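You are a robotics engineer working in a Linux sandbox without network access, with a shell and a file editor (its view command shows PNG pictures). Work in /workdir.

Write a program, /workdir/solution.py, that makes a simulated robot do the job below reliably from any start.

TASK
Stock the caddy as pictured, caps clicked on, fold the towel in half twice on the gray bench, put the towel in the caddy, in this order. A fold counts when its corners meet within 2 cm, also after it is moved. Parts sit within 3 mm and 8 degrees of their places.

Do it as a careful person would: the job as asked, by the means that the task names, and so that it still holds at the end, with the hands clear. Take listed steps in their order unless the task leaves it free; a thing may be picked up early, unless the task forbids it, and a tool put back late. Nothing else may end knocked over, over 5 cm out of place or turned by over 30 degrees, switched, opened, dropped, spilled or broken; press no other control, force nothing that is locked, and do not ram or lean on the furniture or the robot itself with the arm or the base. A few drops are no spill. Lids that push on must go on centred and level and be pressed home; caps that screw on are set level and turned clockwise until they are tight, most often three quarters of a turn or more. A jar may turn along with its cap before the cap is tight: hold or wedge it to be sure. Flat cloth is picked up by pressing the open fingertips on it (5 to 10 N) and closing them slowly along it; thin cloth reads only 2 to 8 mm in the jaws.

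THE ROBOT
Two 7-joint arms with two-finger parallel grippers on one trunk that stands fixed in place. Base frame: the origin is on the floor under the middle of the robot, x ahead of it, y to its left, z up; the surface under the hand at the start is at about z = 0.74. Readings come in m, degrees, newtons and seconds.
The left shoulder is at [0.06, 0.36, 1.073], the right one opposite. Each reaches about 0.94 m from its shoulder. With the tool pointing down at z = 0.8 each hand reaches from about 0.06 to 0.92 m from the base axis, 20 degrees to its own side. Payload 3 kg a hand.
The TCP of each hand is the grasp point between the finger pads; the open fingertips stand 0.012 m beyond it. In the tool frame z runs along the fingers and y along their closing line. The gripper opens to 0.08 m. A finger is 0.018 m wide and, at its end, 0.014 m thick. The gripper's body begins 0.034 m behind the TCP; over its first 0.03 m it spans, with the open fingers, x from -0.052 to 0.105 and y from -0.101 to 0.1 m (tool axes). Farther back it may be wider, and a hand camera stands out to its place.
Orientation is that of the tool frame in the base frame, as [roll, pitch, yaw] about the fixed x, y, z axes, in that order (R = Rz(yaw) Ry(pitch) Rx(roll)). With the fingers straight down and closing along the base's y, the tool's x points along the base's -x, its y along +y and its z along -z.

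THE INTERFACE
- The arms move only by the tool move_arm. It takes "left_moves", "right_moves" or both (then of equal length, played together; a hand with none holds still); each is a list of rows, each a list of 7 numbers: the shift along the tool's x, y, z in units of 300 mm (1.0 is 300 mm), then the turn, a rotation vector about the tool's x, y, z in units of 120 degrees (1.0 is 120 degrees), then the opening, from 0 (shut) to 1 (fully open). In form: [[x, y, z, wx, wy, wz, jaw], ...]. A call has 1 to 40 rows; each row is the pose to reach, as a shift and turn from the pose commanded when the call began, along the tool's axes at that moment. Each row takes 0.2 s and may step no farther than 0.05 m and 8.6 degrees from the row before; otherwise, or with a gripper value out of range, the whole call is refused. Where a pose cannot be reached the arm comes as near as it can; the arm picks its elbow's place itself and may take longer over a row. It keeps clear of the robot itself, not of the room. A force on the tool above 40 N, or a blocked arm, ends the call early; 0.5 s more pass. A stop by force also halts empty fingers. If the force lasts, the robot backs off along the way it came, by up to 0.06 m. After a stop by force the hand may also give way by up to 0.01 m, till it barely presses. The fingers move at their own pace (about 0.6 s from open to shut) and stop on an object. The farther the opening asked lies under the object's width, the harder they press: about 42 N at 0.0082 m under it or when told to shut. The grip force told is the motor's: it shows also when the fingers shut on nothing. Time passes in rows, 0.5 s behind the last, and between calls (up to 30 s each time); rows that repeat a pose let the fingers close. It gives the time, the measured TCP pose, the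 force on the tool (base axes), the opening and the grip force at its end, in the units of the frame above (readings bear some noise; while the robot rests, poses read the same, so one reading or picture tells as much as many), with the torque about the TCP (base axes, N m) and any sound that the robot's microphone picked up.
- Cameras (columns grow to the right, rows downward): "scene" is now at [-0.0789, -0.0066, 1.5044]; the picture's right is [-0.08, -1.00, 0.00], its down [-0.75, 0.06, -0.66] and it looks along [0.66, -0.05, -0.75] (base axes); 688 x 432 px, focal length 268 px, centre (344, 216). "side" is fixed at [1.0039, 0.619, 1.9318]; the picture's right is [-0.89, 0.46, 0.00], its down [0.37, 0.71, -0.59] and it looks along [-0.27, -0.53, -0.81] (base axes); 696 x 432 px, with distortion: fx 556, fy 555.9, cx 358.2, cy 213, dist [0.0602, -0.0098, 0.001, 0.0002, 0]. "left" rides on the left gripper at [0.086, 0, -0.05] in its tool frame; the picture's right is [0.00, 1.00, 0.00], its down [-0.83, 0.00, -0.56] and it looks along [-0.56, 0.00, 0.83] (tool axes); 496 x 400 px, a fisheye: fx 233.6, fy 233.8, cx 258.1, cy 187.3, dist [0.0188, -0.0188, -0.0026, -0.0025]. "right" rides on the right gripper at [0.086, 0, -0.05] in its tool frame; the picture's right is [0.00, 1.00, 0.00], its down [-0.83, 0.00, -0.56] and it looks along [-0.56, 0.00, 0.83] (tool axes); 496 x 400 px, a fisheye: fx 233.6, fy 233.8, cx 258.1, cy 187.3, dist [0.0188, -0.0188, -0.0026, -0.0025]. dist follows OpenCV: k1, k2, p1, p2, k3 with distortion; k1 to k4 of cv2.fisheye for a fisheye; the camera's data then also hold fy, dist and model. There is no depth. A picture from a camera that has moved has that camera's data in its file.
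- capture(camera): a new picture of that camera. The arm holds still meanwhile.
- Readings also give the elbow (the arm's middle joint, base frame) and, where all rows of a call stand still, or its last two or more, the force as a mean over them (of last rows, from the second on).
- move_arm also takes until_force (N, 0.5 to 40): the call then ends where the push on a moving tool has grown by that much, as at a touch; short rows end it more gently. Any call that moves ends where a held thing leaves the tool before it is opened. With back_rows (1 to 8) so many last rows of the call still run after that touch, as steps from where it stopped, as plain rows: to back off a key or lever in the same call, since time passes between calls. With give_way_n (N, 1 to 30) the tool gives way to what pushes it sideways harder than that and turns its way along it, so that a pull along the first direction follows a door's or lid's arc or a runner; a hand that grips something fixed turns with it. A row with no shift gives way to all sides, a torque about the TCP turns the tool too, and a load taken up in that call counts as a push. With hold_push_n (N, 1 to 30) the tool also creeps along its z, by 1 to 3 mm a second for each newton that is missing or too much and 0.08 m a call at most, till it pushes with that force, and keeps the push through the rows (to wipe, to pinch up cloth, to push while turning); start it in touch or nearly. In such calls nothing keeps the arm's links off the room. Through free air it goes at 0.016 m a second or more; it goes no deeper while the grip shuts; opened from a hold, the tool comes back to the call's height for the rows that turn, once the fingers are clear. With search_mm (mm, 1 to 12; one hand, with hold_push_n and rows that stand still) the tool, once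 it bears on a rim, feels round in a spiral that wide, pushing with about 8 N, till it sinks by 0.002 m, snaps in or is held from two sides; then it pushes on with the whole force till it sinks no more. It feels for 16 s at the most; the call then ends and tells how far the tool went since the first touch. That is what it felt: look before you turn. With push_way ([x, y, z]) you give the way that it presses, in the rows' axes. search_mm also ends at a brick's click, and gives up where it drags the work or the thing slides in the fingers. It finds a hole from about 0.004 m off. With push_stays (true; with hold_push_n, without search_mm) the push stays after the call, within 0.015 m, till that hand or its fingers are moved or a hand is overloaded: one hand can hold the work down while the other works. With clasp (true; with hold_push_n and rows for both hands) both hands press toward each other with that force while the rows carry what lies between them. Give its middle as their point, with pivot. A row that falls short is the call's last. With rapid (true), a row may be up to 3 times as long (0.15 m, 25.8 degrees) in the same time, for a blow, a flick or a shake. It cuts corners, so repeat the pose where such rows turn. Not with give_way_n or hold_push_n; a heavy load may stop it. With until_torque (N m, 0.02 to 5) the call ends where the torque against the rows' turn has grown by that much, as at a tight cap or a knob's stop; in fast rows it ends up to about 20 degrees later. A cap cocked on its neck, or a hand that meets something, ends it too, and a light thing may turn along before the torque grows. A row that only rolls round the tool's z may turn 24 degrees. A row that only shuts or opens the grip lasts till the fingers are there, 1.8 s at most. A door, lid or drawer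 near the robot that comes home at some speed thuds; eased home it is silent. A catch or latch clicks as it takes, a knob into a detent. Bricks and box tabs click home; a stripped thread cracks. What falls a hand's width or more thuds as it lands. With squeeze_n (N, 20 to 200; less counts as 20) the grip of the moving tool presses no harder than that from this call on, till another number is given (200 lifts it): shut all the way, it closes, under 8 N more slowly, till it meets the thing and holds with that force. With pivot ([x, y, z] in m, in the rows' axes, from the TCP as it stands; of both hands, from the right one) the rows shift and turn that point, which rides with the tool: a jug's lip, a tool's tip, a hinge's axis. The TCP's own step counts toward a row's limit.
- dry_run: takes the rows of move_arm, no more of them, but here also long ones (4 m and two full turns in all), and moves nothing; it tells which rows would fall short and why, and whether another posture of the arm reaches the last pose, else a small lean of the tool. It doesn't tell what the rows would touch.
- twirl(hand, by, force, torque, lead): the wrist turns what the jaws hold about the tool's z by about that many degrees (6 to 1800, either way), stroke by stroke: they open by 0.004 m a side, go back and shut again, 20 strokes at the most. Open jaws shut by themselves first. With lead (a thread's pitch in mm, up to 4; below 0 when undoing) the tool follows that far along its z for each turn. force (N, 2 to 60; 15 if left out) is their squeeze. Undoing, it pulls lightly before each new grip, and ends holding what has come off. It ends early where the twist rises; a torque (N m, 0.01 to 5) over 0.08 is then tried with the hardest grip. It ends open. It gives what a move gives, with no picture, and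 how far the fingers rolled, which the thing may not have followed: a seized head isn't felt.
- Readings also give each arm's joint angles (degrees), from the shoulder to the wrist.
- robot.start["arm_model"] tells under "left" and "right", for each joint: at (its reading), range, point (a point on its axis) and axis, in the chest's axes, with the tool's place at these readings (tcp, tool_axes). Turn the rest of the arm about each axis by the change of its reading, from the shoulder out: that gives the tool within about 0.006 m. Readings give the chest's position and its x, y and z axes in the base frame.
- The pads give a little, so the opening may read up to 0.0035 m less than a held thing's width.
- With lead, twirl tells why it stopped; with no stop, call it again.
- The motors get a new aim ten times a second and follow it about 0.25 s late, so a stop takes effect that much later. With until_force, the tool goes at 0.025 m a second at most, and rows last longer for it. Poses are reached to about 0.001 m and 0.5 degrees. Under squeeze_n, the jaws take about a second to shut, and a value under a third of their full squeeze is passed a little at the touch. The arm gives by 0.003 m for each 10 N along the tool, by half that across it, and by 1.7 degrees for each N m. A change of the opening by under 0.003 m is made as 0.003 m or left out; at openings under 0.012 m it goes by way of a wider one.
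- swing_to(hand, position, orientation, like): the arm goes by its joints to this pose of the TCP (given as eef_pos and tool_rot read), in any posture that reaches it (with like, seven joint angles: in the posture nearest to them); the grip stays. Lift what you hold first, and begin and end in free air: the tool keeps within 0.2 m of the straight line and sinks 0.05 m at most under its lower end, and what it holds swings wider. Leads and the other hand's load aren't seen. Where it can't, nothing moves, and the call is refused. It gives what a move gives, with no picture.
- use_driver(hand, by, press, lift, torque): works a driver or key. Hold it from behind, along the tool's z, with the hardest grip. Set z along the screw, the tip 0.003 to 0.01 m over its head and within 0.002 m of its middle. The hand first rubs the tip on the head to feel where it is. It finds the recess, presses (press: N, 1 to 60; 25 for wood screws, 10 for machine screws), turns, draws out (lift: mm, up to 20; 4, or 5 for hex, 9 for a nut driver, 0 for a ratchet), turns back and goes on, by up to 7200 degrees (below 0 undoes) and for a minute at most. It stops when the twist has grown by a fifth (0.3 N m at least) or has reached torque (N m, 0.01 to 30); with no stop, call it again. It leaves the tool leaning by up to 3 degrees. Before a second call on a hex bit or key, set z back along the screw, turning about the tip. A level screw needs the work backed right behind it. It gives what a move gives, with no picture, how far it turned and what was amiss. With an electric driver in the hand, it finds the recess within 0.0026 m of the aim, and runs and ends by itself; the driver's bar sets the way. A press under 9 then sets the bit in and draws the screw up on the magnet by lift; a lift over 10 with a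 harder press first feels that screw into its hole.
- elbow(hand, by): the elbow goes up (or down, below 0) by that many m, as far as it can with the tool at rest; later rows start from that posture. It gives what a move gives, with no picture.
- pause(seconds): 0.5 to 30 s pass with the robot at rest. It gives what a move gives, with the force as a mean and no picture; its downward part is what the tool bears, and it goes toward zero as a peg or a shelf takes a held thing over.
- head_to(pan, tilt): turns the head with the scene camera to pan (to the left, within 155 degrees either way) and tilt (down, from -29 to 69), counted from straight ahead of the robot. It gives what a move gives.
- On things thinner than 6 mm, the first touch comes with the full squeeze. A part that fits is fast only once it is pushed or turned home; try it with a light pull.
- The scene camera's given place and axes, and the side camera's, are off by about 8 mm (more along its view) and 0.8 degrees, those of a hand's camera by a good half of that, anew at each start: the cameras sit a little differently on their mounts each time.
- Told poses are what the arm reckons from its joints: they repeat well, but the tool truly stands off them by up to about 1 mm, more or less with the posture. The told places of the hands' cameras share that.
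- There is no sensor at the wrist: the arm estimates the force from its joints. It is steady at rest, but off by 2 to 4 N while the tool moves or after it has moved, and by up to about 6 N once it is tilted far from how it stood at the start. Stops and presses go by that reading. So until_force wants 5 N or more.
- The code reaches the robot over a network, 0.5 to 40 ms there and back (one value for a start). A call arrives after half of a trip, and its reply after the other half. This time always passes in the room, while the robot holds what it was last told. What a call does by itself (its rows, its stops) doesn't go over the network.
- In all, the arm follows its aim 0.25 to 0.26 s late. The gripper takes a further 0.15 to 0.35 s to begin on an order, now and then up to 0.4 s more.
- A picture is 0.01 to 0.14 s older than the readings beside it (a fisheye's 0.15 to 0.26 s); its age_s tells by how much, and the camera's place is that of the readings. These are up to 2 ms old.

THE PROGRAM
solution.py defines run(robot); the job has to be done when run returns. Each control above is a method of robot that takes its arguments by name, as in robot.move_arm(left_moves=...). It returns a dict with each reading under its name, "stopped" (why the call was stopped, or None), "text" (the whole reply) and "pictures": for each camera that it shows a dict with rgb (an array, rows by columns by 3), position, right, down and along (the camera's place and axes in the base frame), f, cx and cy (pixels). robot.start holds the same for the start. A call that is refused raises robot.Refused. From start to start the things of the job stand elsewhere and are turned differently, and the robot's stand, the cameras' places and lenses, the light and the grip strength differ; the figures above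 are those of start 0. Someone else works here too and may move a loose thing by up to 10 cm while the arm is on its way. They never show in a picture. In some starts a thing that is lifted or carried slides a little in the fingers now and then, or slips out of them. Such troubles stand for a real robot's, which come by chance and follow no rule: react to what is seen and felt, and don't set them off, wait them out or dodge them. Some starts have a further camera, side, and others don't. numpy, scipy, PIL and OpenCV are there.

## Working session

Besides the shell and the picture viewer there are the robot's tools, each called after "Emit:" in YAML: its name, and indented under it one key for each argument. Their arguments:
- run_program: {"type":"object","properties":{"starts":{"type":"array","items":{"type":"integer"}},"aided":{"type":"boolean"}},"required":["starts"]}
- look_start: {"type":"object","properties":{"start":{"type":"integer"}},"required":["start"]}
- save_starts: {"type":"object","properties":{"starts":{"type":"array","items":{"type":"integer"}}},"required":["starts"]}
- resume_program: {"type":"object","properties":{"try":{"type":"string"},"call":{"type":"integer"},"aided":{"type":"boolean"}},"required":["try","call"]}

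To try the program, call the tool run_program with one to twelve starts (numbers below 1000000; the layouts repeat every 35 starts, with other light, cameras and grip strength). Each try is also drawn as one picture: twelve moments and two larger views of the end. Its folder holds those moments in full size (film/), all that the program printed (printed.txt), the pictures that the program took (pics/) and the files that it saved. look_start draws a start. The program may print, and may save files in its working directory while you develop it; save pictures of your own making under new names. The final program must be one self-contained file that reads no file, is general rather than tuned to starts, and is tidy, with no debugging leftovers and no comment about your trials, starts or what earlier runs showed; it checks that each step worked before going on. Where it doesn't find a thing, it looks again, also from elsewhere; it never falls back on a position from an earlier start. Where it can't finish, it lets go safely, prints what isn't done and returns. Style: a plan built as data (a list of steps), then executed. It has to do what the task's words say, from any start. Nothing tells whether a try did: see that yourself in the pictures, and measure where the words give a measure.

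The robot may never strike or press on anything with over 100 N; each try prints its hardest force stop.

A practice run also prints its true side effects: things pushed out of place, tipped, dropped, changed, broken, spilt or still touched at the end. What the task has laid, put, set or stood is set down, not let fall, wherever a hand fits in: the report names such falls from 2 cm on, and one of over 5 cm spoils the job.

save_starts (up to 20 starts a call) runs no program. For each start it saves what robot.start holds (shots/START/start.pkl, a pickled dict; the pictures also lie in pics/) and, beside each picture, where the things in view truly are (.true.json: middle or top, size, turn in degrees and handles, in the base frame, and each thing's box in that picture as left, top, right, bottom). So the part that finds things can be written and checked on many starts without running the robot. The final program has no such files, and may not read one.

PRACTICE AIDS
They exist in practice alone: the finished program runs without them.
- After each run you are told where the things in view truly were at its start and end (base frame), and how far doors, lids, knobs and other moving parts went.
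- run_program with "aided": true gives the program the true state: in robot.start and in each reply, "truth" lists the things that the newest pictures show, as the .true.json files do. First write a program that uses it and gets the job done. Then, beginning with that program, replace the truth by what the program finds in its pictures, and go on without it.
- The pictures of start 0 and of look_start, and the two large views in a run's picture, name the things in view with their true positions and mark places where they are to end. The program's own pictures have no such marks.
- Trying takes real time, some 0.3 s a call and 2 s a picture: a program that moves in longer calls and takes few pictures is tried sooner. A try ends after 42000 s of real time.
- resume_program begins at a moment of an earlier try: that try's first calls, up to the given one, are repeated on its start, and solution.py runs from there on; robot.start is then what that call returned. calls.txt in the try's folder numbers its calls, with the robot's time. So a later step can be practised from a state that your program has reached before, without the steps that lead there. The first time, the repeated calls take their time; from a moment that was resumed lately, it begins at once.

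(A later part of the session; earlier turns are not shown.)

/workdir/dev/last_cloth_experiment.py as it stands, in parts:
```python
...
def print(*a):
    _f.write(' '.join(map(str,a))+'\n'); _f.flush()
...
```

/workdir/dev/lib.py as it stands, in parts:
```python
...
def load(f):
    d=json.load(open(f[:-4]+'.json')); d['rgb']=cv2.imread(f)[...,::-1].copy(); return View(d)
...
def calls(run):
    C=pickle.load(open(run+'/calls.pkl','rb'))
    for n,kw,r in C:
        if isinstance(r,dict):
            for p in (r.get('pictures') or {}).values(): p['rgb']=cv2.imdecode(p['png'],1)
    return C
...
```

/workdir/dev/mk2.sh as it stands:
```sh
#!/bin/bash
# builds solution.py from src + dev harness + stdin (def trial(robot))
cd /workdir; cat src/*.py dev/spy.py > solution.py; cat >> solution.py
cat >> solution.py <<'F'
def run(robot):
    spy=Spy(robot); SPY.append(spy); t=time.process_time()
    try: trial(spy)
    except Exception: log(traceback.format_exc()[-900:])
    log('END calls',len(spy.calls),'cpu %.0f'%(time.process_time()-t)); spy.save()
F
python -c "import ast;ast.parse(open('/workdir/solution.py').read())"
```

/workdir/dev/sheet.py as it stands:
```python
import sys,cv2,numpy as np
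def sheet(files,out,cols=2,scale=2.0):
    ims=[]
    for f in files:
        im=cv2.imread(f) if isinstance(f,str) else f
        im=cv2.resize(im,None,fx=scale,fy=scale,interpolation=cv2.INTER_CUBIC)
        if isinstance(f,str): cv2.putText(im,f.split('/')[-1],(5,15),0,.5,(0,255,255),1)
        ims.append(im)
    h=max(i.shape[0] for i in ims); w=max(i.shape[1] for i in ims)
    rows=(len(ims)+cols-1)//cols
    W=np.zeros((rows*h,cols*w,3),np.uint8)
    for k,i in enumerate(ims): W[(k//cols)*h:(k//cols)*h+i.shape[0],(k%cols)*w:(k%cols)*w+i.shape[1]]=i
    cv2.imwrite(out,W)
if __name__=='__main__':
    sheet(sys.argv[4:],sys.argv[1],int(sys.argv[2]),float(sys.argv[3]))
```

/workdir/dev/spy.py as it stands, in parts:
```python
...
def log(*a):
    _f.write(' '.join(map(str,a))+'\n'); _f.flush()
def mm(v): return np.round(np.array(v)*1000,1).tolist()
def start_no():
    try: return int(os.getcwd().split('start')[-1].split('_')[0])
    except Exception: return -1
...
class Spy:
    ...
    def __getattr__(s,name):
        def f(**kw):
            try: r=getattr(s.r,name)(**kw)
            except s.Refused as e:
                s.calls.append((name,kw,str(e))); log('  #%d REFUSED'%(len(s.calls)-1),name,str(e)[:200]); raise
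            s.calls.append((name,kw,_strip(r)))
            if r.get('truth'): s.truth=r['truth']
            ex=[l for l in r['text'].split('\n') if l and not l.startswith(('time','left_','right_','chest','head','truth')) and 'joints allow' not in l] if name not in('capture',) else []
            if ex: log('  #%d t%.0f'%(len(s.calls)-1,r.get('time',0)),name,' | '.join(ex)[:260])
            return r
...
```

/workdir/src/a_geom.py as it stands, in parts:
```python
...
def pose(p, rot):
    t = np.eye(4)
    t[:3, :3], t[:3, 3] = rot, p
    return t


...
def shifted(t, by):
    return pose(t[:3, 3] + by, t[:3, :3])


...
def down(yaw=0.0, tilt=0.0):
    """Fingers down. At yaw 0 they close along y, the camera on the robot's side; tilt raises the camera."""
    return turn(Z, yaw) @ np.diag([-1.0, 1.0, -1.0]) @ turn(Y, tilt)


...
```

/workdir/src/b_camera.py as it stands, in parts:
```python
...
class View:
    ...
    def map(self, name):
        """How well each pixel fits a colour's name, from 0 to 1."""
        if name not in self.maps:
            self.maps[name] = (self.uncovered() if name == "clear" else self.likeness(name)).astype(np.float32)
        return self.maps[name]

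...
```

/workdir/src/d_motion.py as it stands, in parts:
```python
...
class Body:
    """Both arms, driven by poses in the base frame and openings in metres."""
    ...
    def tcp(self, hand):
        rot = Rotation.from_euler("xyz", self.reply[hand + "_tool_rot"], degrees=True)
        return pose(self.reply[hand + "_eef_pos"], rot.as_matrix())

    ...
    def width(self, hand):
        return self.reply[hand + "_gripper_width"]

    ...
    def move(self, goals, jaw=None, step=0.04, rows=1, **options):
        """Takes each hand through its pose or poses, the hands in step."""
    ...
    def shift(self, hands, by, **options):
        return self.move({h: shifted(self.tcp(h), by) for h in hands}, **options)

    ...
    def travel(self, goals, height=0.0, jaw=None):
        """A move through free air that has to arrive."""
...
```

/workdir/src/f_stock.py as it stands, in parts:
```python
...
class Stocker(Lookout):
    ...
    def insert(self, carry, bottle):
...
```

```bash
cd /workdir && cat > dev/tr.py <<'E'
import sys,pickle,numpy as np,glob
np.set_printoptions(precision=4,suppress=True,linewidth=220)
run=glob.glob('/workdir/runs/%s*start%s'%tuple(sys.argv[1].split('/')))[0]
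C=pickle.load(open(run+'/calls.pkl','rb')); a,b=map(int,sys.argv[2:4]); name=sys.argv[4] if len(sys.argv)>4 else None
for i,(n,kw,r) in enumerate(C):
    if not a<=i<=b: continue
    if not isinstance(r,dict): print(i,n,r); continue
    hs=[h for h in('left','right') if h+'_moves' in kw]
    o={k:v for k,v in kw.items() if not k.endswith('moves')}
    s=''
    for h in hs: s+=' %s n%d %s %s F%s w%.4f g%.0f'%(h[0],len(kw[h+'_moves']),r[h+'_eef_pos'],r[h+'_tool_rot'],r[h+'_force'],r[h+'_gripper_width'],r[h+'_gripper_force'])
    if n=='capture' and name: s+=' '.join(str((t['centre'],t['yaw'],t['tilt'])) for t in r.get('truth') or [] if name in t['name'] and 'centre' in t and 'yaw' in t)
    print(i,'t%.1f'%r.get('time',0),n if n!='move_arm' else '',o or '',s.replace(', ',','),(r.get('stopped') or '')[:70])
E
python dev/tr.py 042/2 35 40 polish; python dev/tr.py 042/4 35 60 cleaner;  python dev/tr.py 042/5 56 61 polish
python dev/sheet.py dev/a.png 3 1.0 runs/042_start4/pics/042_right.png runs/042_start4/pics/045_right.png runs/042_start4/pics/059_right.png runs/042_start5/pics/042_left.png runs/042_start5/pics/056_right.png runs/042_start4/pics/066_right.png
```

```text
35 t0.0 capture {'camera': 'right'} ([0.542,0.203,0.795],128.0,0) 
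36 t55.2    r n2 [0.5421,0.204,0.8771] [-179.8,-0.2,-78.8] F[0.3,-1.1,-1.5] w0.0580 g0 
37 t58.4  {'until_force': 9}  r n3 [0.5423,0.2025,0.8111] [-179.8,-0.2,-78.9] F[0.3,0.4,-0.8] w0.0580 g0 
38 t60.0    r n1 [0.5425,0.2029,0.8116] [179.9,-0.1,-78.8] F[0.9,-0.4,-2.3] w0.0337 g42 
39 t61.9    r n3 [0.5436,0.2038,0.8402] [-179.7,0.2,-78.9] F[0.7,-2.5,11.3] w0.0172 g42 
40 t65.9    r n16 [0.4925,-0.1098,0.8289] [179.7,-0.3,-99.9] F[2.7,0.4,1.3] w0.0172 g43 stopped in row 16 (right hand): the force on the tool passed its limit
35 t0.0 capture {'camera': 'right'} ([0.641,0.073,0.795],-121.0,0) 
36 t51.4    r n2 [0.4778,0.1086,0.877] [-180.0,0.2,-80.6] F[-0.8,-0.7,1.9] w0.0580 g0 
37 t54.5  {'until_force': 9}  r n3 [0.4767,0.1078,0.8118] [180.0,0.2,-80.7] F[-0.9,0.4,1.4] w0.0580 g0 
38 t56.0    r n1 [0.4776,0.1084,0.8121] [-180.0,-0.3,-81.1] F[0.3,-0.9,2.8] w0.0343 g38 
39 t57.1    r n3 [0.4776,0.1082,0.831] [179.8,-0.2,-81.1] F[-1.0,-1.0,-0.6] w0.0343 g38 
40 t61.5    r n18 [0.4288,-0.4618,0.9151] [179.9,0.2,-164.8] F[0.1,0.7,-1.1] w0.0340 g38 
41 t62.5 pause {'seconds': 0.5}  
42 t0.0 capture {'camera': 'right'} ([0.641,0.073,0.795],-121.0,0) 
43 t63.9    r n4 [0.4288,-0.4614,0.8404] [-179.8,-0.1,-165.2] F[-0.6,-1.0,-0.4] w0.0340 g38 
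44 t64.9 pause {'seconds': 0.5}  
45 t0.0 capture {'camera': 'right'} ([0.641,0.073,0.795],-121.0,0) 
46 t66.0    r n2 [0.4295,-0.4623,0.8274] [179.8,0.1,-165.2] F[-0.9,0.2,2.1] w0.0340 g38 
47 t68.9  {'until_force': 6}  r n12 [0.4296,-0.4616,0.8061] [180.0,0.0,-165.3] F[-3.1,-1.4,5.6] w0.0340 g38 
48 t70.2    r n1 [0.4296,-0.4615,0.8061] [-179.9,0.0,-165.3] F[-1.9,0.1,1.6] w0.0460 g0 
49 t71.8    r n5 [0.4283,-0.4624,0.8745] [179.6,0.3,-165.3] F[0.0,-0.5,-0.2] w0.0460 g0 
50 t76.6    r n17 [0.6372,0.0768,0.9106] [179.9,-0.2,-95.9] F[-0.2,-1.3,1.8] w0.0580 g0 
51 t77.7 pause {'seconds': 0.5}  
52 t0.0 capture {'camera': 'right'} ([0.641,0.073,0.795],-121.0,0) 
53 t78.7    r n2 [0.642,0.0735,0.8768] [179.8,0.2,-94.2] F[-0.7,0.7,3.0] w0.0580 g0 
54 t81.8  {'until_force': 9}  r n3 [0.6406,0.0736,0.8117] [179.8,0.2,-94.2] F[-1.1,-0.5,2.2] w0.0580 g0 
55 t82.9    r n1 [0.6418,0.0722,0.8122] [179.8,0.2,-94.6] F[-0.4,-0.7,1.3] w0.0338 g38 stopped in row 1 (right hand): the force on the tool passed its limit 
56 t83.9    r n3 [0.6415,0.0723,0.8291] [179.8,0.2,-94.6] F[-0.3,0.4,-1.4] w0.0335 g38 stopped in row 3 (right hand): the held thing left the tool; the comma
57 t87.2    r n14 [0.4699,-0.1297,0.8272] [-179.9,0.0,-99.9] F[0.2,-0.6,1.1] w0.0335 g38 
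58 t88.2 pause {'seconds': 0.5}  
59 t0.0 capture {'camera': 'right'} ([0.47,-0.13,0.802],-127.0,1) 
60 t89.3    r n2 [0.4703,-0.13,0.818] [179.9,-11.9,-100.0] F[-1.2,-0.1,0.9] w0.0335 g38 
56 t0.0 capture {'camera': 'right'} ([0.47,-0.15,0.784],-143.0,0) 
57 t94.5    r n2 [0.4755,-0.147,0.8669] [-180.0,5.2,36.6] F[2.1,0.0,0.1] w0.0581 g0 
58 t97.6  {'until_force': 9}  r n3 [0.4705,-0.1504,0.8008] [-180.0,5.3,36.6] F[-1.3,-0.1,0.4] w0.0581 g0 
59 t99.2    r n1 [0.471,-0.1501,0.8017] [179.7,4.9,36.5] F[1.5,0.4,-2.6] w0.0343 g29 
60 t100.4    r n3 [0.4712,-0.1505,0.8214] [179.7,4.9,36.5] F[0.1,-0.3,-1.3] w0.0339 g29 
61 t101.7    r n29 [0.4665,-0.1808,0.8533] [178.8,4.6,13.1] F[0.4,1.3,-2.3] w0.0000 g23 stopped in row 5 (right hand): the held thing left the tool; the comma[ WARN:0@0.016] global loadsave.cpp:275 findDecoder imread_('runs/042_start4/pics/045_right.png'): can't open/read file: check file path/integrity
Traceback (most recent call last):
  File "/workdir/dev/sheet.py", line 15, in <module>
    sheet(sys.argv[4:],sys.argv[1],int(sys.argv[2]),float(sys.argv[3]))
    ~~~~~^^^^^^^^^^^^^^^^^^^^^^^^^^^^^^^^^^^^^^^^^^^^^^^^^^^^^^^^^^^^^^
  File "/workdir/dev/sheet.py", line 6, in sheet
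    im=cv2.resize(im,None,fx=scale,fy=scale,interpolation=cv2.INTER_CUBIC)
cv2.error: OpenCV(4.12.0) /io/opencv/modules/imgproc/src/resize.cpp:4208: error: (-215:Assertion failed) !ssize.empty() in function 'resize'
```

View /workdir/dev/a.png

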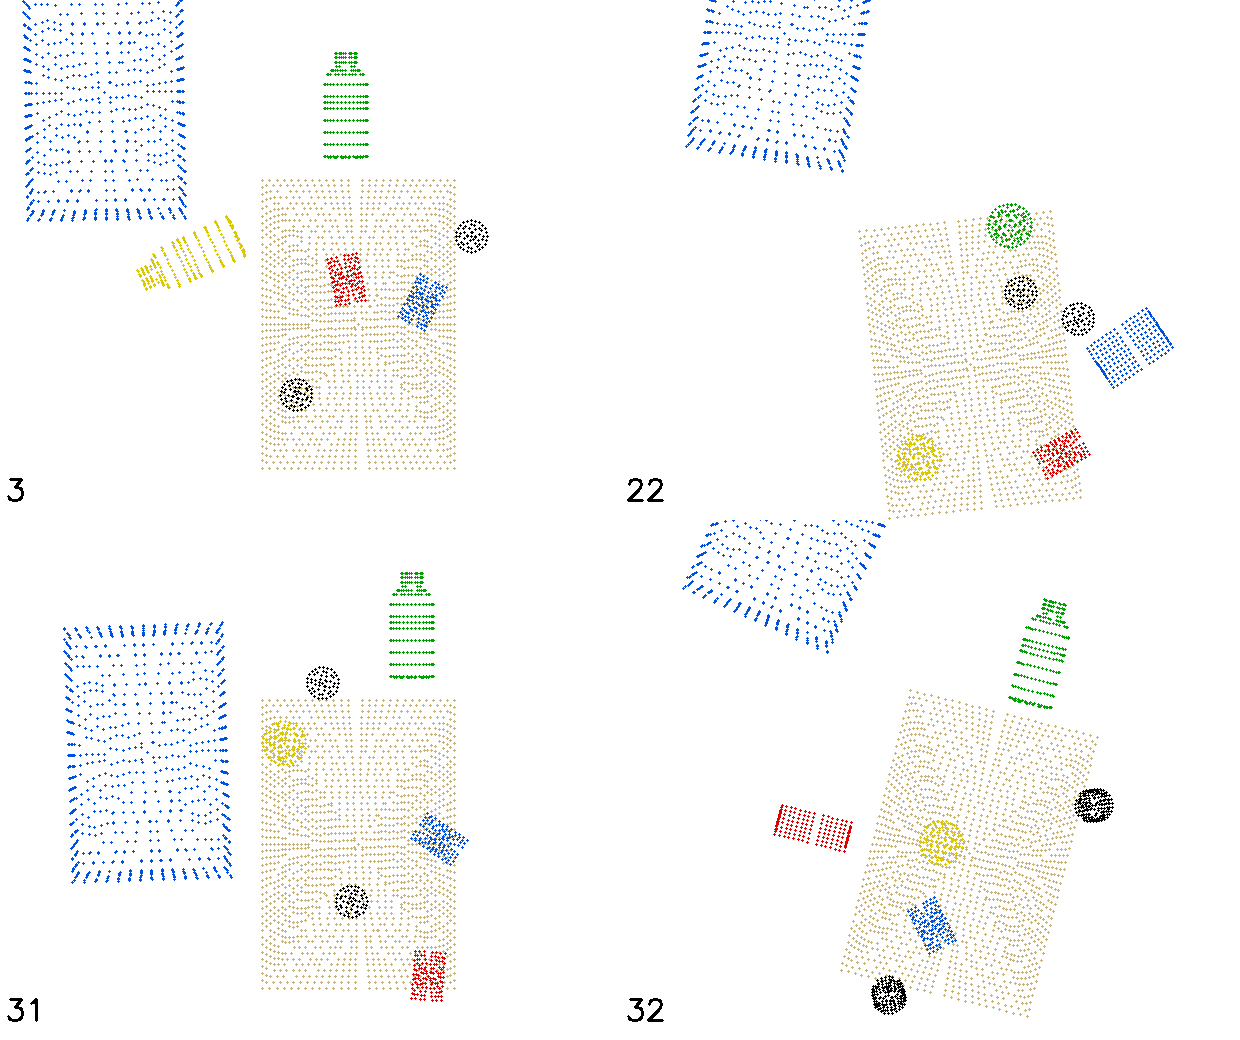

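```bash
cd /workdir && cat > dev/pics.py <<'E'
import sys,pickle,glob,cv2
sys.path.insert(0,'/workdir/dev')
from sheet import sheet
cols,scale=int(sys.argv[1]),float(sys.argv[2]); ims=[]
for a in sys.argv[3:]:
    tag,st,nos=a.split('/'); run=glob.glob('/workdir/runs/%s*start%s'%(tag,st))[0]; C=pickle.load(open(run+'/calls.pkl','rb'))
    if '-' in nos: lo,hi=map(int,nos.split('-')); N=[i for i in range(lo,min(hi+1,len(C))) if C[i][0]=='capture']
    else: N=map(int,nos.split(','))
    for i in N:
        for p in C[i][2]['pictures'].values():
            im=cv2.imdecode(p['png'],1)[...,::-1].copy(); cv2.putText(im,'%s#%d'%(st,i),(3,14),0,.5,(0,255,255),1); ims.append(im)
sheet(ims,'/workdir/dev/a.png',cols,scale)
E
python dev/pics.py 3 1 042/4/42,45,59 042/5/42,56 042/4/66; ls runs/042_start4/pics | wc -l
```

```text
50
```

View /workdir/dev/a.png

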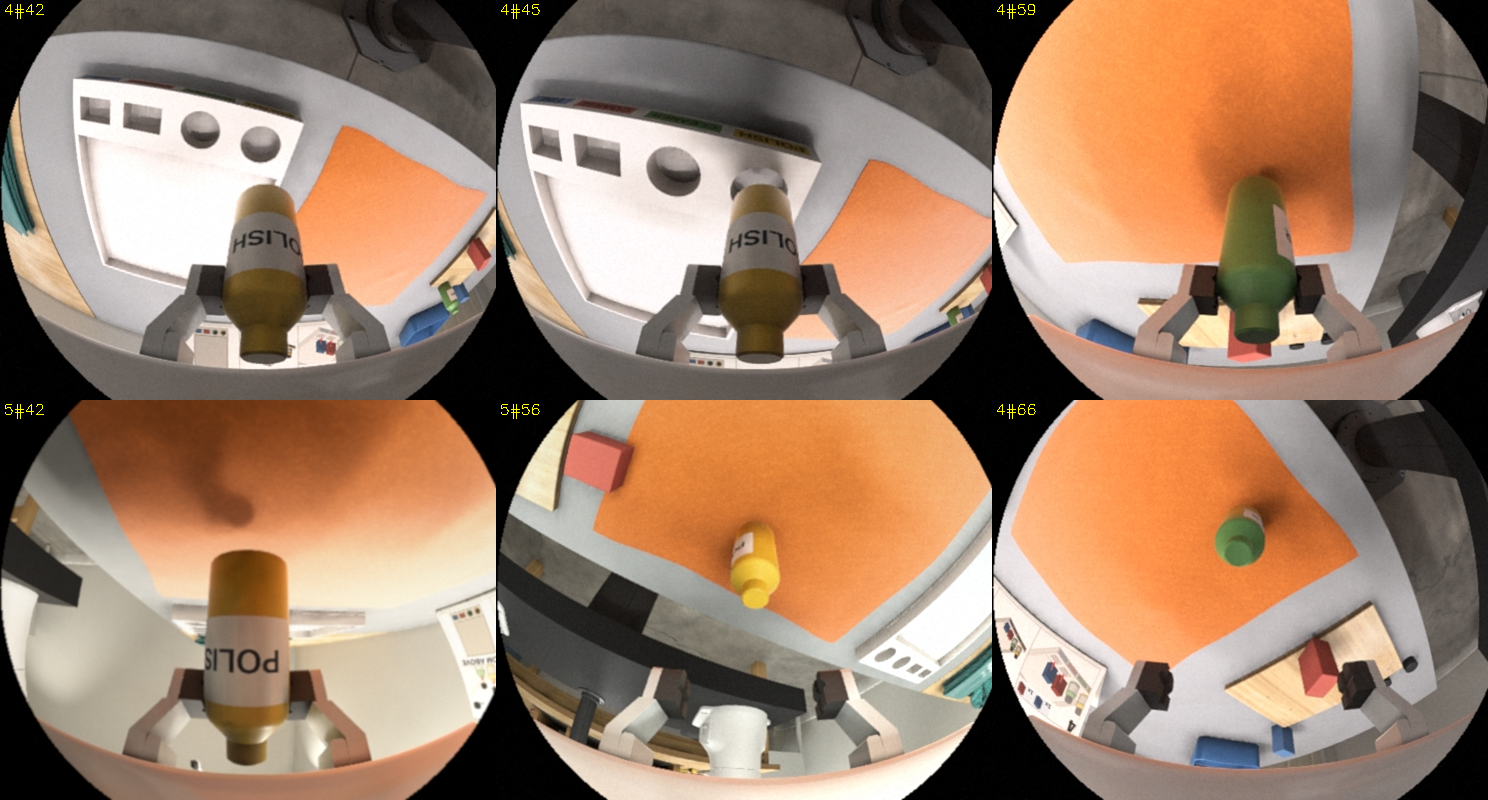

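```bash
cd /workdir && sed -i "s/and 'joints allow' not in l\]/and 'joints allow' not in l and 'stops so far' not in l]/" dev/spy.py && dev/mk2.sh <<'E'
def trial(r):
    b=Body(r); h='left'
    def true(name):
        return [t for t in r.capture(camera=h)['truth'] if t['name']==name][0]
    T=r.capture(camera='scene')['truth']; name='cleaner bottle'
    t=[t for t in T if t['name']==name][0]; p=np.array(t['centre']); p0=p.copy()
    b.travel({'right':pose((.38,-.5,1.05),down(60))})
    V=[(.0165,200),(.012,200),(.012,20),(.0165,20),(.012,200),(.012,20),(.0165,200),(.012,30)]
    k=start_no()%4; V=V[k:]+V[:k]
    for hh,sq in V:
        G=pose(p+hh*Z,down(-90))
        b.travel({h:shifted(G,.08*Z)},.9,.056)
        b.move({h:G},until_force=9); st=b.move({h:G},jaw=0,squeeze_n=sq); w0=b.width(h); g=b.reply[h+'_gripper_force']
        st2=b.shift([h],.02*Z,step=.01); w1=b.width(h); t1=true(name); d1=b.tcp(h)[:3,3]-t1['centre']
        st3=b.move({h:[shifted(G,.08*Z),shifted(G,.08*Z-.15*Y),shifted(G,.08*Z),shifted(G,.05*Z)]}); t2=true(name); d2=b.tcp(h)[:3,3]-t2['centre']
        log('R',hh,sq,'g',g,'w',w0,w1,b.width(h),mm(d1),t1['tilt'],mm(d2),t2['tilt'],[s[-70:-40] for s in (st,st2,st3) if s])
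        if b.width(h)<.01: break
        b.move({h:shifted(G,-.003*Z)},until_force=5); b.move({h:b.tcp(h)},jaw=.056); b.shift([h],.08*Z)
        t=true(name); p=np.array(t['centre'])
        if t['tilt']>5: break
E
```

```text
(no output)
```

Emit:
run_program:
  starts: [2,4,10,13,17,39]
  aided: true

```text
start 2: the program ran to its end; ended at 71 s after 46 calls; force stops 0; side effects: none; picture: runs/043_start2/film.png
truly, at the start (base frame, m): polish bottle middle [0.542, 0.203, 0.795], turned 128.0 degrees; cleaner bottle middle [0.465, 0.093, 0.795], turned -19.0 degrees; red buffing block middle [0.437, 0.203, 0.782], turned 6.0 degrees; blue buffing block middle [0.639, 0.206, 0.782], turned -40.0 degrees; black bottle cap middle [0.411, 0.057, 0.748], turned -31.0 degrees; black bottle cap middle [0.638, 0.056, 0.748], turned -152.0 degrees; towel middle [0.567, -0.17, 0.741], its own corners [[0.393, 0.009, 0.741], [0.392, -0.333, 0.741], [0.733, -0.343, 0.741], [0.734, 0.001, 0.741]], 100% lying open; gray bench top [0.747, -0.17, 0.74], turned 90.0 degrees; caddy top [0.581, -0.5, 0.746], turned -90.0 degrees; care goods board middle [0.527, 0.15, 0.746], turned -90.0 degrees; towel tub middle [0.809, 0.333, 0.77], turned -80.0 degrees; caddy middle [0.552, -0.5, 0.752], turned -90.0 degrees
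truly, at the end (base frame, m): polish bottle middle [0.542, 0.203, 0.795], turned 128.0 degrees; cleaner bottle middle [0.495, 0.141, 0.77], turned -25.0 degrees; red buffing block middle [0.437, 0.203, 0.782], turned 6.0 degrees; blue buffing block middle [0.639, 0.206, 0.782], turned -40.0 degrees; black bottle cap middle [0.411, 0.057, 0.748], turned -31.0 degrees; black bottle cap middle [0.638, 0.056, 0.748], turned -152.0 degrees; towel middle [0.567, -0.17, 0.741], its own corners [[0.393, 0.009, 0.741], [0.392, -0.333, 0.741], [0.733, -0.343, 0.741], [0.734, 0.001, 0.741]], 100% lying open; gray bench top [0.747, -0.17, 0.74], turned 90.0 degrees; caddy top [0.581, -0.5, 0.746], turned -90.0 degrees; care goods board middle [0.527, 0.15, 0.746], turned -90.0 degrees; caddy middle [0.552, -0.5, 0.752], turned -90.0 degrees; towel tub middle [0.809, 0.333, 0.77], turned -80.0 degrees

start 4: the program ran to its end; ended at 133 s after 90 calls; force stops 0; side effects: none; picture: runs/043_start4/film.png
truly, at the start (base frame, m): polish bottle middle [0.477, 0.108, 0.795], turned -7.0 degrees; cleaner bottle middle [0.641, 0.073, 0.795], turned -121.0 degrees; red buffing block middle [0.501, 0.03, 0.782], turned 31.0 degrees; blue buffing block middle [0.66, 0.195, 0.77], turned -91.0 degrees; black bottle cap middle [0.448, 0.194, 0.748], turned -67.0 degrees; black bottle cap middle [0.394, 0.192, 0.748], turned -125.0 degrees; towel middle [0.567, -0.22, 0.741], its own corners [[0.393, -0.041, 0.741], [0.392, -0.383, 0.741], [0.733, -0.393, 0.741], [0.734, -0.049, 0.741]], 100% lying open; gray bench top [0.747, -0.22, 0.74], turned 90.0 degrees; caddy top [0.581, -0.55, 0.746], turned -90.0 degrees; caddy middle [0.552, -0.55, 0.752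], turned -90.0 degrees; care goods board middle [0.527, 0.1, 0.746], turned -90.0 degrees
truly, at the end (base frame, m): polish bottle middle [0.477, 0.108, 0.795], turned -7.0 degrees; cleaner bottle middle [0.641, 0.074, 0.795], turned -119.0 degrees; red buffing block middle [0.501, 0.03, 0.782], turned 31.0 degrees; blue buffing block middle [0.66, 0.195, 0.77], turned -91.0 degrees; black bottle cap middle [0.448, 0.194, 0.748], turned -67.0 degrees; black bottle cap middle [0.394, 0.192, 0.748], turned -125.0 degrees; towel middle [0.567, -0.22, 0.741], its own corners [[0.393, -0.041, 0.741], [0.392, -0.383, 0.741], [0.733, -0.393, 0.741], [0.734, -0.049, 0.741]], 100% lying open; gray bench top [0.747, -0.22, 0.74], turned 90.0 degrees; caddy top [0.581, -0.55, 0.746], turned -90.0 degrees; care goods board middle [0.527, 0.1, 0.746], turned -90.0 degrees; towel tub middle [0.868, 0.234, 0.77], turned -56.0 degrees; caddy middle [0.552, -0.55, 0.752], turned -90.0 degrees

start 10: the program ran to its end; ended at 133 s after 90 calls; force stops 0; side effects: none; picture: runs/043_start10/film.png
truly, at the start (base frame, m): polish bottle middle [0.719, 0.169, 0.758], turned -97.0 degrees; cleaner bottle middle [0.631, 0.105, 0.795], turned -117.0 degrees; red buffing block middle [0.561, 0.199, 0.782], turned 172.0 degrees; blue buffing block middle [0.485, 0.212, 0.782], turned -113.0 degrees; black bottle cap middle [0.426, 0.064, 0.748], turned -146.0 degrees; black bottle cap middle [0.364, 0.193, 0.748], turned -43.0 degrees; towel middle [0.567, -0.17, 0.741], its own corners [[0.393, 0.009, 0.741], [0.392, -0.333, 0.741], [0.733, -0.343, 0.741], [0.734, 0.001, 0.741]], 100% lying open; gray bench top [0.747, -0.17, 0.74], turned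 90.0 degrees; caddy top [0.581, -0.5, 0.746], turned -90.0 degrees; caddy middle [0.552, -0.5, 0.752], turned -90.0 degrees; care goods board middle [0.529, 0.151, 0.746], turned -94.0 degrees; towel tub middle [0.763, 0.345, 0.77], turned -85.0 degrees; care kit leaflet middle [0.912, -0.139, 0.873], turned -84.0 degrees
truly, at the end (base frame, m): polish bottle middle [0.719, 0.169, 0.758], turned -97.0 degrees; cleaner bottle middle [0.633, 0.103, 0.795], turned -117.0 degrees; red buffing block middle [0.561, 0.199, 0.782], turned 172.0 degrees; blue buffing block middle [0.485, 0.212, 0.782], turned -113.0 degrees; black bottle cap middle [0.426, 0.064, 0.748], turned -146.0 degrees; black bottle cap middle [0.364, 0.193, 0.748], turned -43.0 degrees; towel middle [0.567, -0.17, 0.741], its own corners [[0.393, 0.009, 0.741], [0.392, -0.333, 0.741], [0.733, -0.343, 0.741], [0.734, 0.001, 0.741]], 100% lying open; gray bench top [0.747, -0.17, 0.74], turned 90.0 degrees; caddy top [0.581, -0.5, 0.746], turned -90.0 degrees; care goods board middle [0.529, 0.151, 0.746], turned -94.0 degrees; towel tub middle [0.763, 0.345, 0.77], turned -85.0 degrees; caddy middle [0.552, -0.5, 0.752], turned -90.0 degrees; care kit leaflet middle [0.912, -0.139, 0.873], turned -84.0 degrees

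start 13: the program ran to its end; ended at 131 s after 90 calls; force stops 0; side effects: none; picture: runs/043_start13/film.png
truly, at the start (base frame, m): polish bottle middle [0.513, 0.22, 0.795], turned -97.0 degrees; cleaner bottle middle [0.474, 0.136, 0.795], turned 110.0 degrees; red buffing block middle [0.479, 0.306, 0.752], turned 144.0 degrees; blue buffing block middle [0.397, 0.137, 0.782], turned 156.0 degrees; black bottle cap middle [0.435, 0.202, 0.76], turned 160.0 degrees; black bottle cap middle [0.328, 0.145, 0.76], turned 169.0 degrees; towel middle [0.467, -0.12, 0.741], its own corners [[0.293, 0.059, 0.741], [0.292, -0.283, 0.741], [0.633, -0.293, 0.741], [0.634, 0.051, 0.741]], 100% lying open; gray bench top [0.647, -0.12, 0.74], turned 90.0 degrees; caddy top [0.481, -0.45, 0.746], turned -90.0 degrees; care kit leaflet middle [0.791, -0.2, 0.873], turned -93.0 degrees; caddy middle [0.452, -0.45, 0.752], turned -90.0 degrees; care goods board middle [0.428, 0.19, 0.746], turned -97.0 degrees; towel tub middle [0.619, 0.384, 0.77], turned -98.0 degrees
truly, at the end (base frame, m): polish bottle middle [0.513, 0.22, 0.795], turned -97.0 degrees; cleaner bottle middle [0.472, 0.133, 0.795], turned 109.0 degrees; red buffing block middle [0.479, 0.306, 0.752], turned 144.0 degrees; blue buffing block middle [0.397, 0.137, 0.782], turned 156.0 degrees; black bottle cap middle [0.435, 0.202, 0.76], turned 160.0 degrees; black bottle cap middle [0.328, 0.145, 0.76], turned 169.0 degrees; towel middle [0.467, -0.12, 0.741], its own corners [[0.293, 0.059, 0.741], [0.292, -0.283, 0.741], [0.633, -0.293, 0.741], [0.634, 0.051, 0.741]], 100% lying open; gray bench top [0.647, -0.12, 0.74], turned 90.0 degrees; caddy top [0.481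, -0.45, 0.746], turned -90.0 degrees; care goods board middle [0.428, 0.19, 0.746], turned -97.0 degrees; caddy middle [0.452, -0.45, 0.752], turned -90.0 degrees; towel tub middle [0.619, 0.384, 0.77], turned -98.0 degrees

start 17: the program ran to its end; ended at 132 s after 90 calls; force stops 0; side effects: none; picture: runs/043_start17/film.png
truly, at the start (base frame, m): polish bottle middle [0.59, 0.251, 0.795], turned 155.0 degrees; cleaner bottle middle [0.58, 0.124, 0.795], turned 169.0 degrees; red buffing block middle [0.431, 0.175, 0.782], turned -173.0 degrees; blue buffing block middle [0.512, 0.173, 0.782], turned -78.0 degrees; black bottle cap middle [0.389, 0.261, 0.76], turned 54.0 degrees; black bottle cap middle [0.39, 0.1, 0.753], turned -4.0 degrees; towel middle [0.517, -0.12, 0.741], its own corners [[0.343, 0.059, 0.741], [0.342, -0.283, 0.741], [0.683, -0.293, 0.741], [0.684, 0.051, 0.741]], 100% lying open; gray bench top [0.697, -0.12, 0.74], turned 90.0 degrees; caddy top [0.531, -0.45, 0.746], turned -90.0 degrees; caddy middle [0.502, -0.45, 0.752], turned -90.0 degrees; care goods board middle [0.477, 0.2, 0.746], turned -90.0 degrees; towel tub middle [0.646, 0.414, 0.77], turned -90.0 degrees; care kit leaflet middle [0.879, -0.061, 0.873], turned -81.0 degrees
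truly, at the end (base frame, m): polish bottle middle [0.59, 0.251, 0.795], turned 155.0 degrees; cleaner bottle middle [0.582, 0.121, 0.795], turned 171.0 degrees; red buffing block middle [0.431, 0.175, 0.782], turned -173.0 degrees; blue buffing block middle [0.512, 0.173, 0.782], turned -78.0 degrees; black bottle cap middle [0.389, 0.261, 0.76], turned 54.0 degrees; black bottle cap middle [0.39, 0.1, 0.753], turned -4.0 degrees; towel middle [0.517, -0.12, 0.741], its own corners [[0.343, 0.059, 0.741], [0.342, -0.283, 0.741], [0.683, -0.293, 0.741], [0.684, 0.051, 0.741]], 100% lying open; gray bench top [0.697, -0.12, 0.74], turned 90.0 degrees; caddy top [0.531, -0.45, 0.746], turned -90.0 degrees; care goods board middle [0.477, 0.2, 0.746], turned -90.0 degrees; caddy middle [0.502, -0.45, 0.752], turned -90.0 degrees; towel tub middle [0.646, 0.414, 0.77], turned -90.0 degrees; care kit leaflet middle [0.879, -0.061, 0.873], turned -81.0 degrees

start 39: the program ran to its end; ended at 131 s after 90 calls; force stops 0; side effects: none; picture: runs/043_start39/film.png
truly, at the start (base frame, m): polish bottle middle [0.477, 0.108, 0.795], turned -7.0 degrees; cleaner bottle middle [0.641, 0.073, 0.795], turned -121.0 degrees; red buffing block middle [0.501, 0.03, 0.782], turned 31.0 degrees; blue buffing block middle [0.66, 0.195, 0.77], turned -91.0 degrees; black bottle cap middle [0.448, 0.194, 0.748], turned -67.0 degrees; black bottle cap middle [0.394, 0.192, 0.748], turned -125.0 degrees; towel middle [0.567, -0.22, 0.741], its own corners [[0.393, -0.041, 0.741], [0.392, -0.383, 0.741], [0.733, -0.393, 0.741], [0.734, -0.049, 0.741]], 100% lying open; gray bench top [0.747, -0.22, 0.74], turned 90.0 degrees; caddy top [0.581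, -0.55, 0.746], turned -90.0 degrees; care goods board middle [0.527, 0.1, 0.746], turned -90.0 degrees; caddy middle [0.552, -0.55, 0.752], turned -90.0 degrees
truly, at the end (base frame, m): polish bottle middle [0.477, 0.108, 0.795], turned -7.0 degrees; cleaner bottle middle [0.64, 0.069, 0.795], turned -120.0 degrees; red buffing block middle [0.501, 0.03, 0.782], turned 31.0 degrees; blue buffing block middle [0.66, 0.195, 0.77], turned -91.0 degrees; black bottle cap middle [0.448, 0.194, 0.748], turned -67.0 degrees; black bottle cap middle [0.394, 0.192, 0.748], turned -125.0 degrees; towel middle [0.567, -0.22, 0.741], its own corners [[0.393, -0.041, 0.741], [0.392, -0.383, 0.741], [0.733, -0.393, 0.741], [0.734, -0.049, 0.741]], 100% lying open; gray bench top [0.747, -0.22, 0.74], turned 90.0 degrees; caddy top [0.581, -0.55, 0.746], turned -90.0 degrees; care goods board middle [0.527, 0.1, 0.746], turned -90.0 degrees; towel tub middle [0.868, 0.234, 0.77], turned -56.0 degrees; caddy middle [0.552, -0.55, 0.752], turned -90.0 degrees
```

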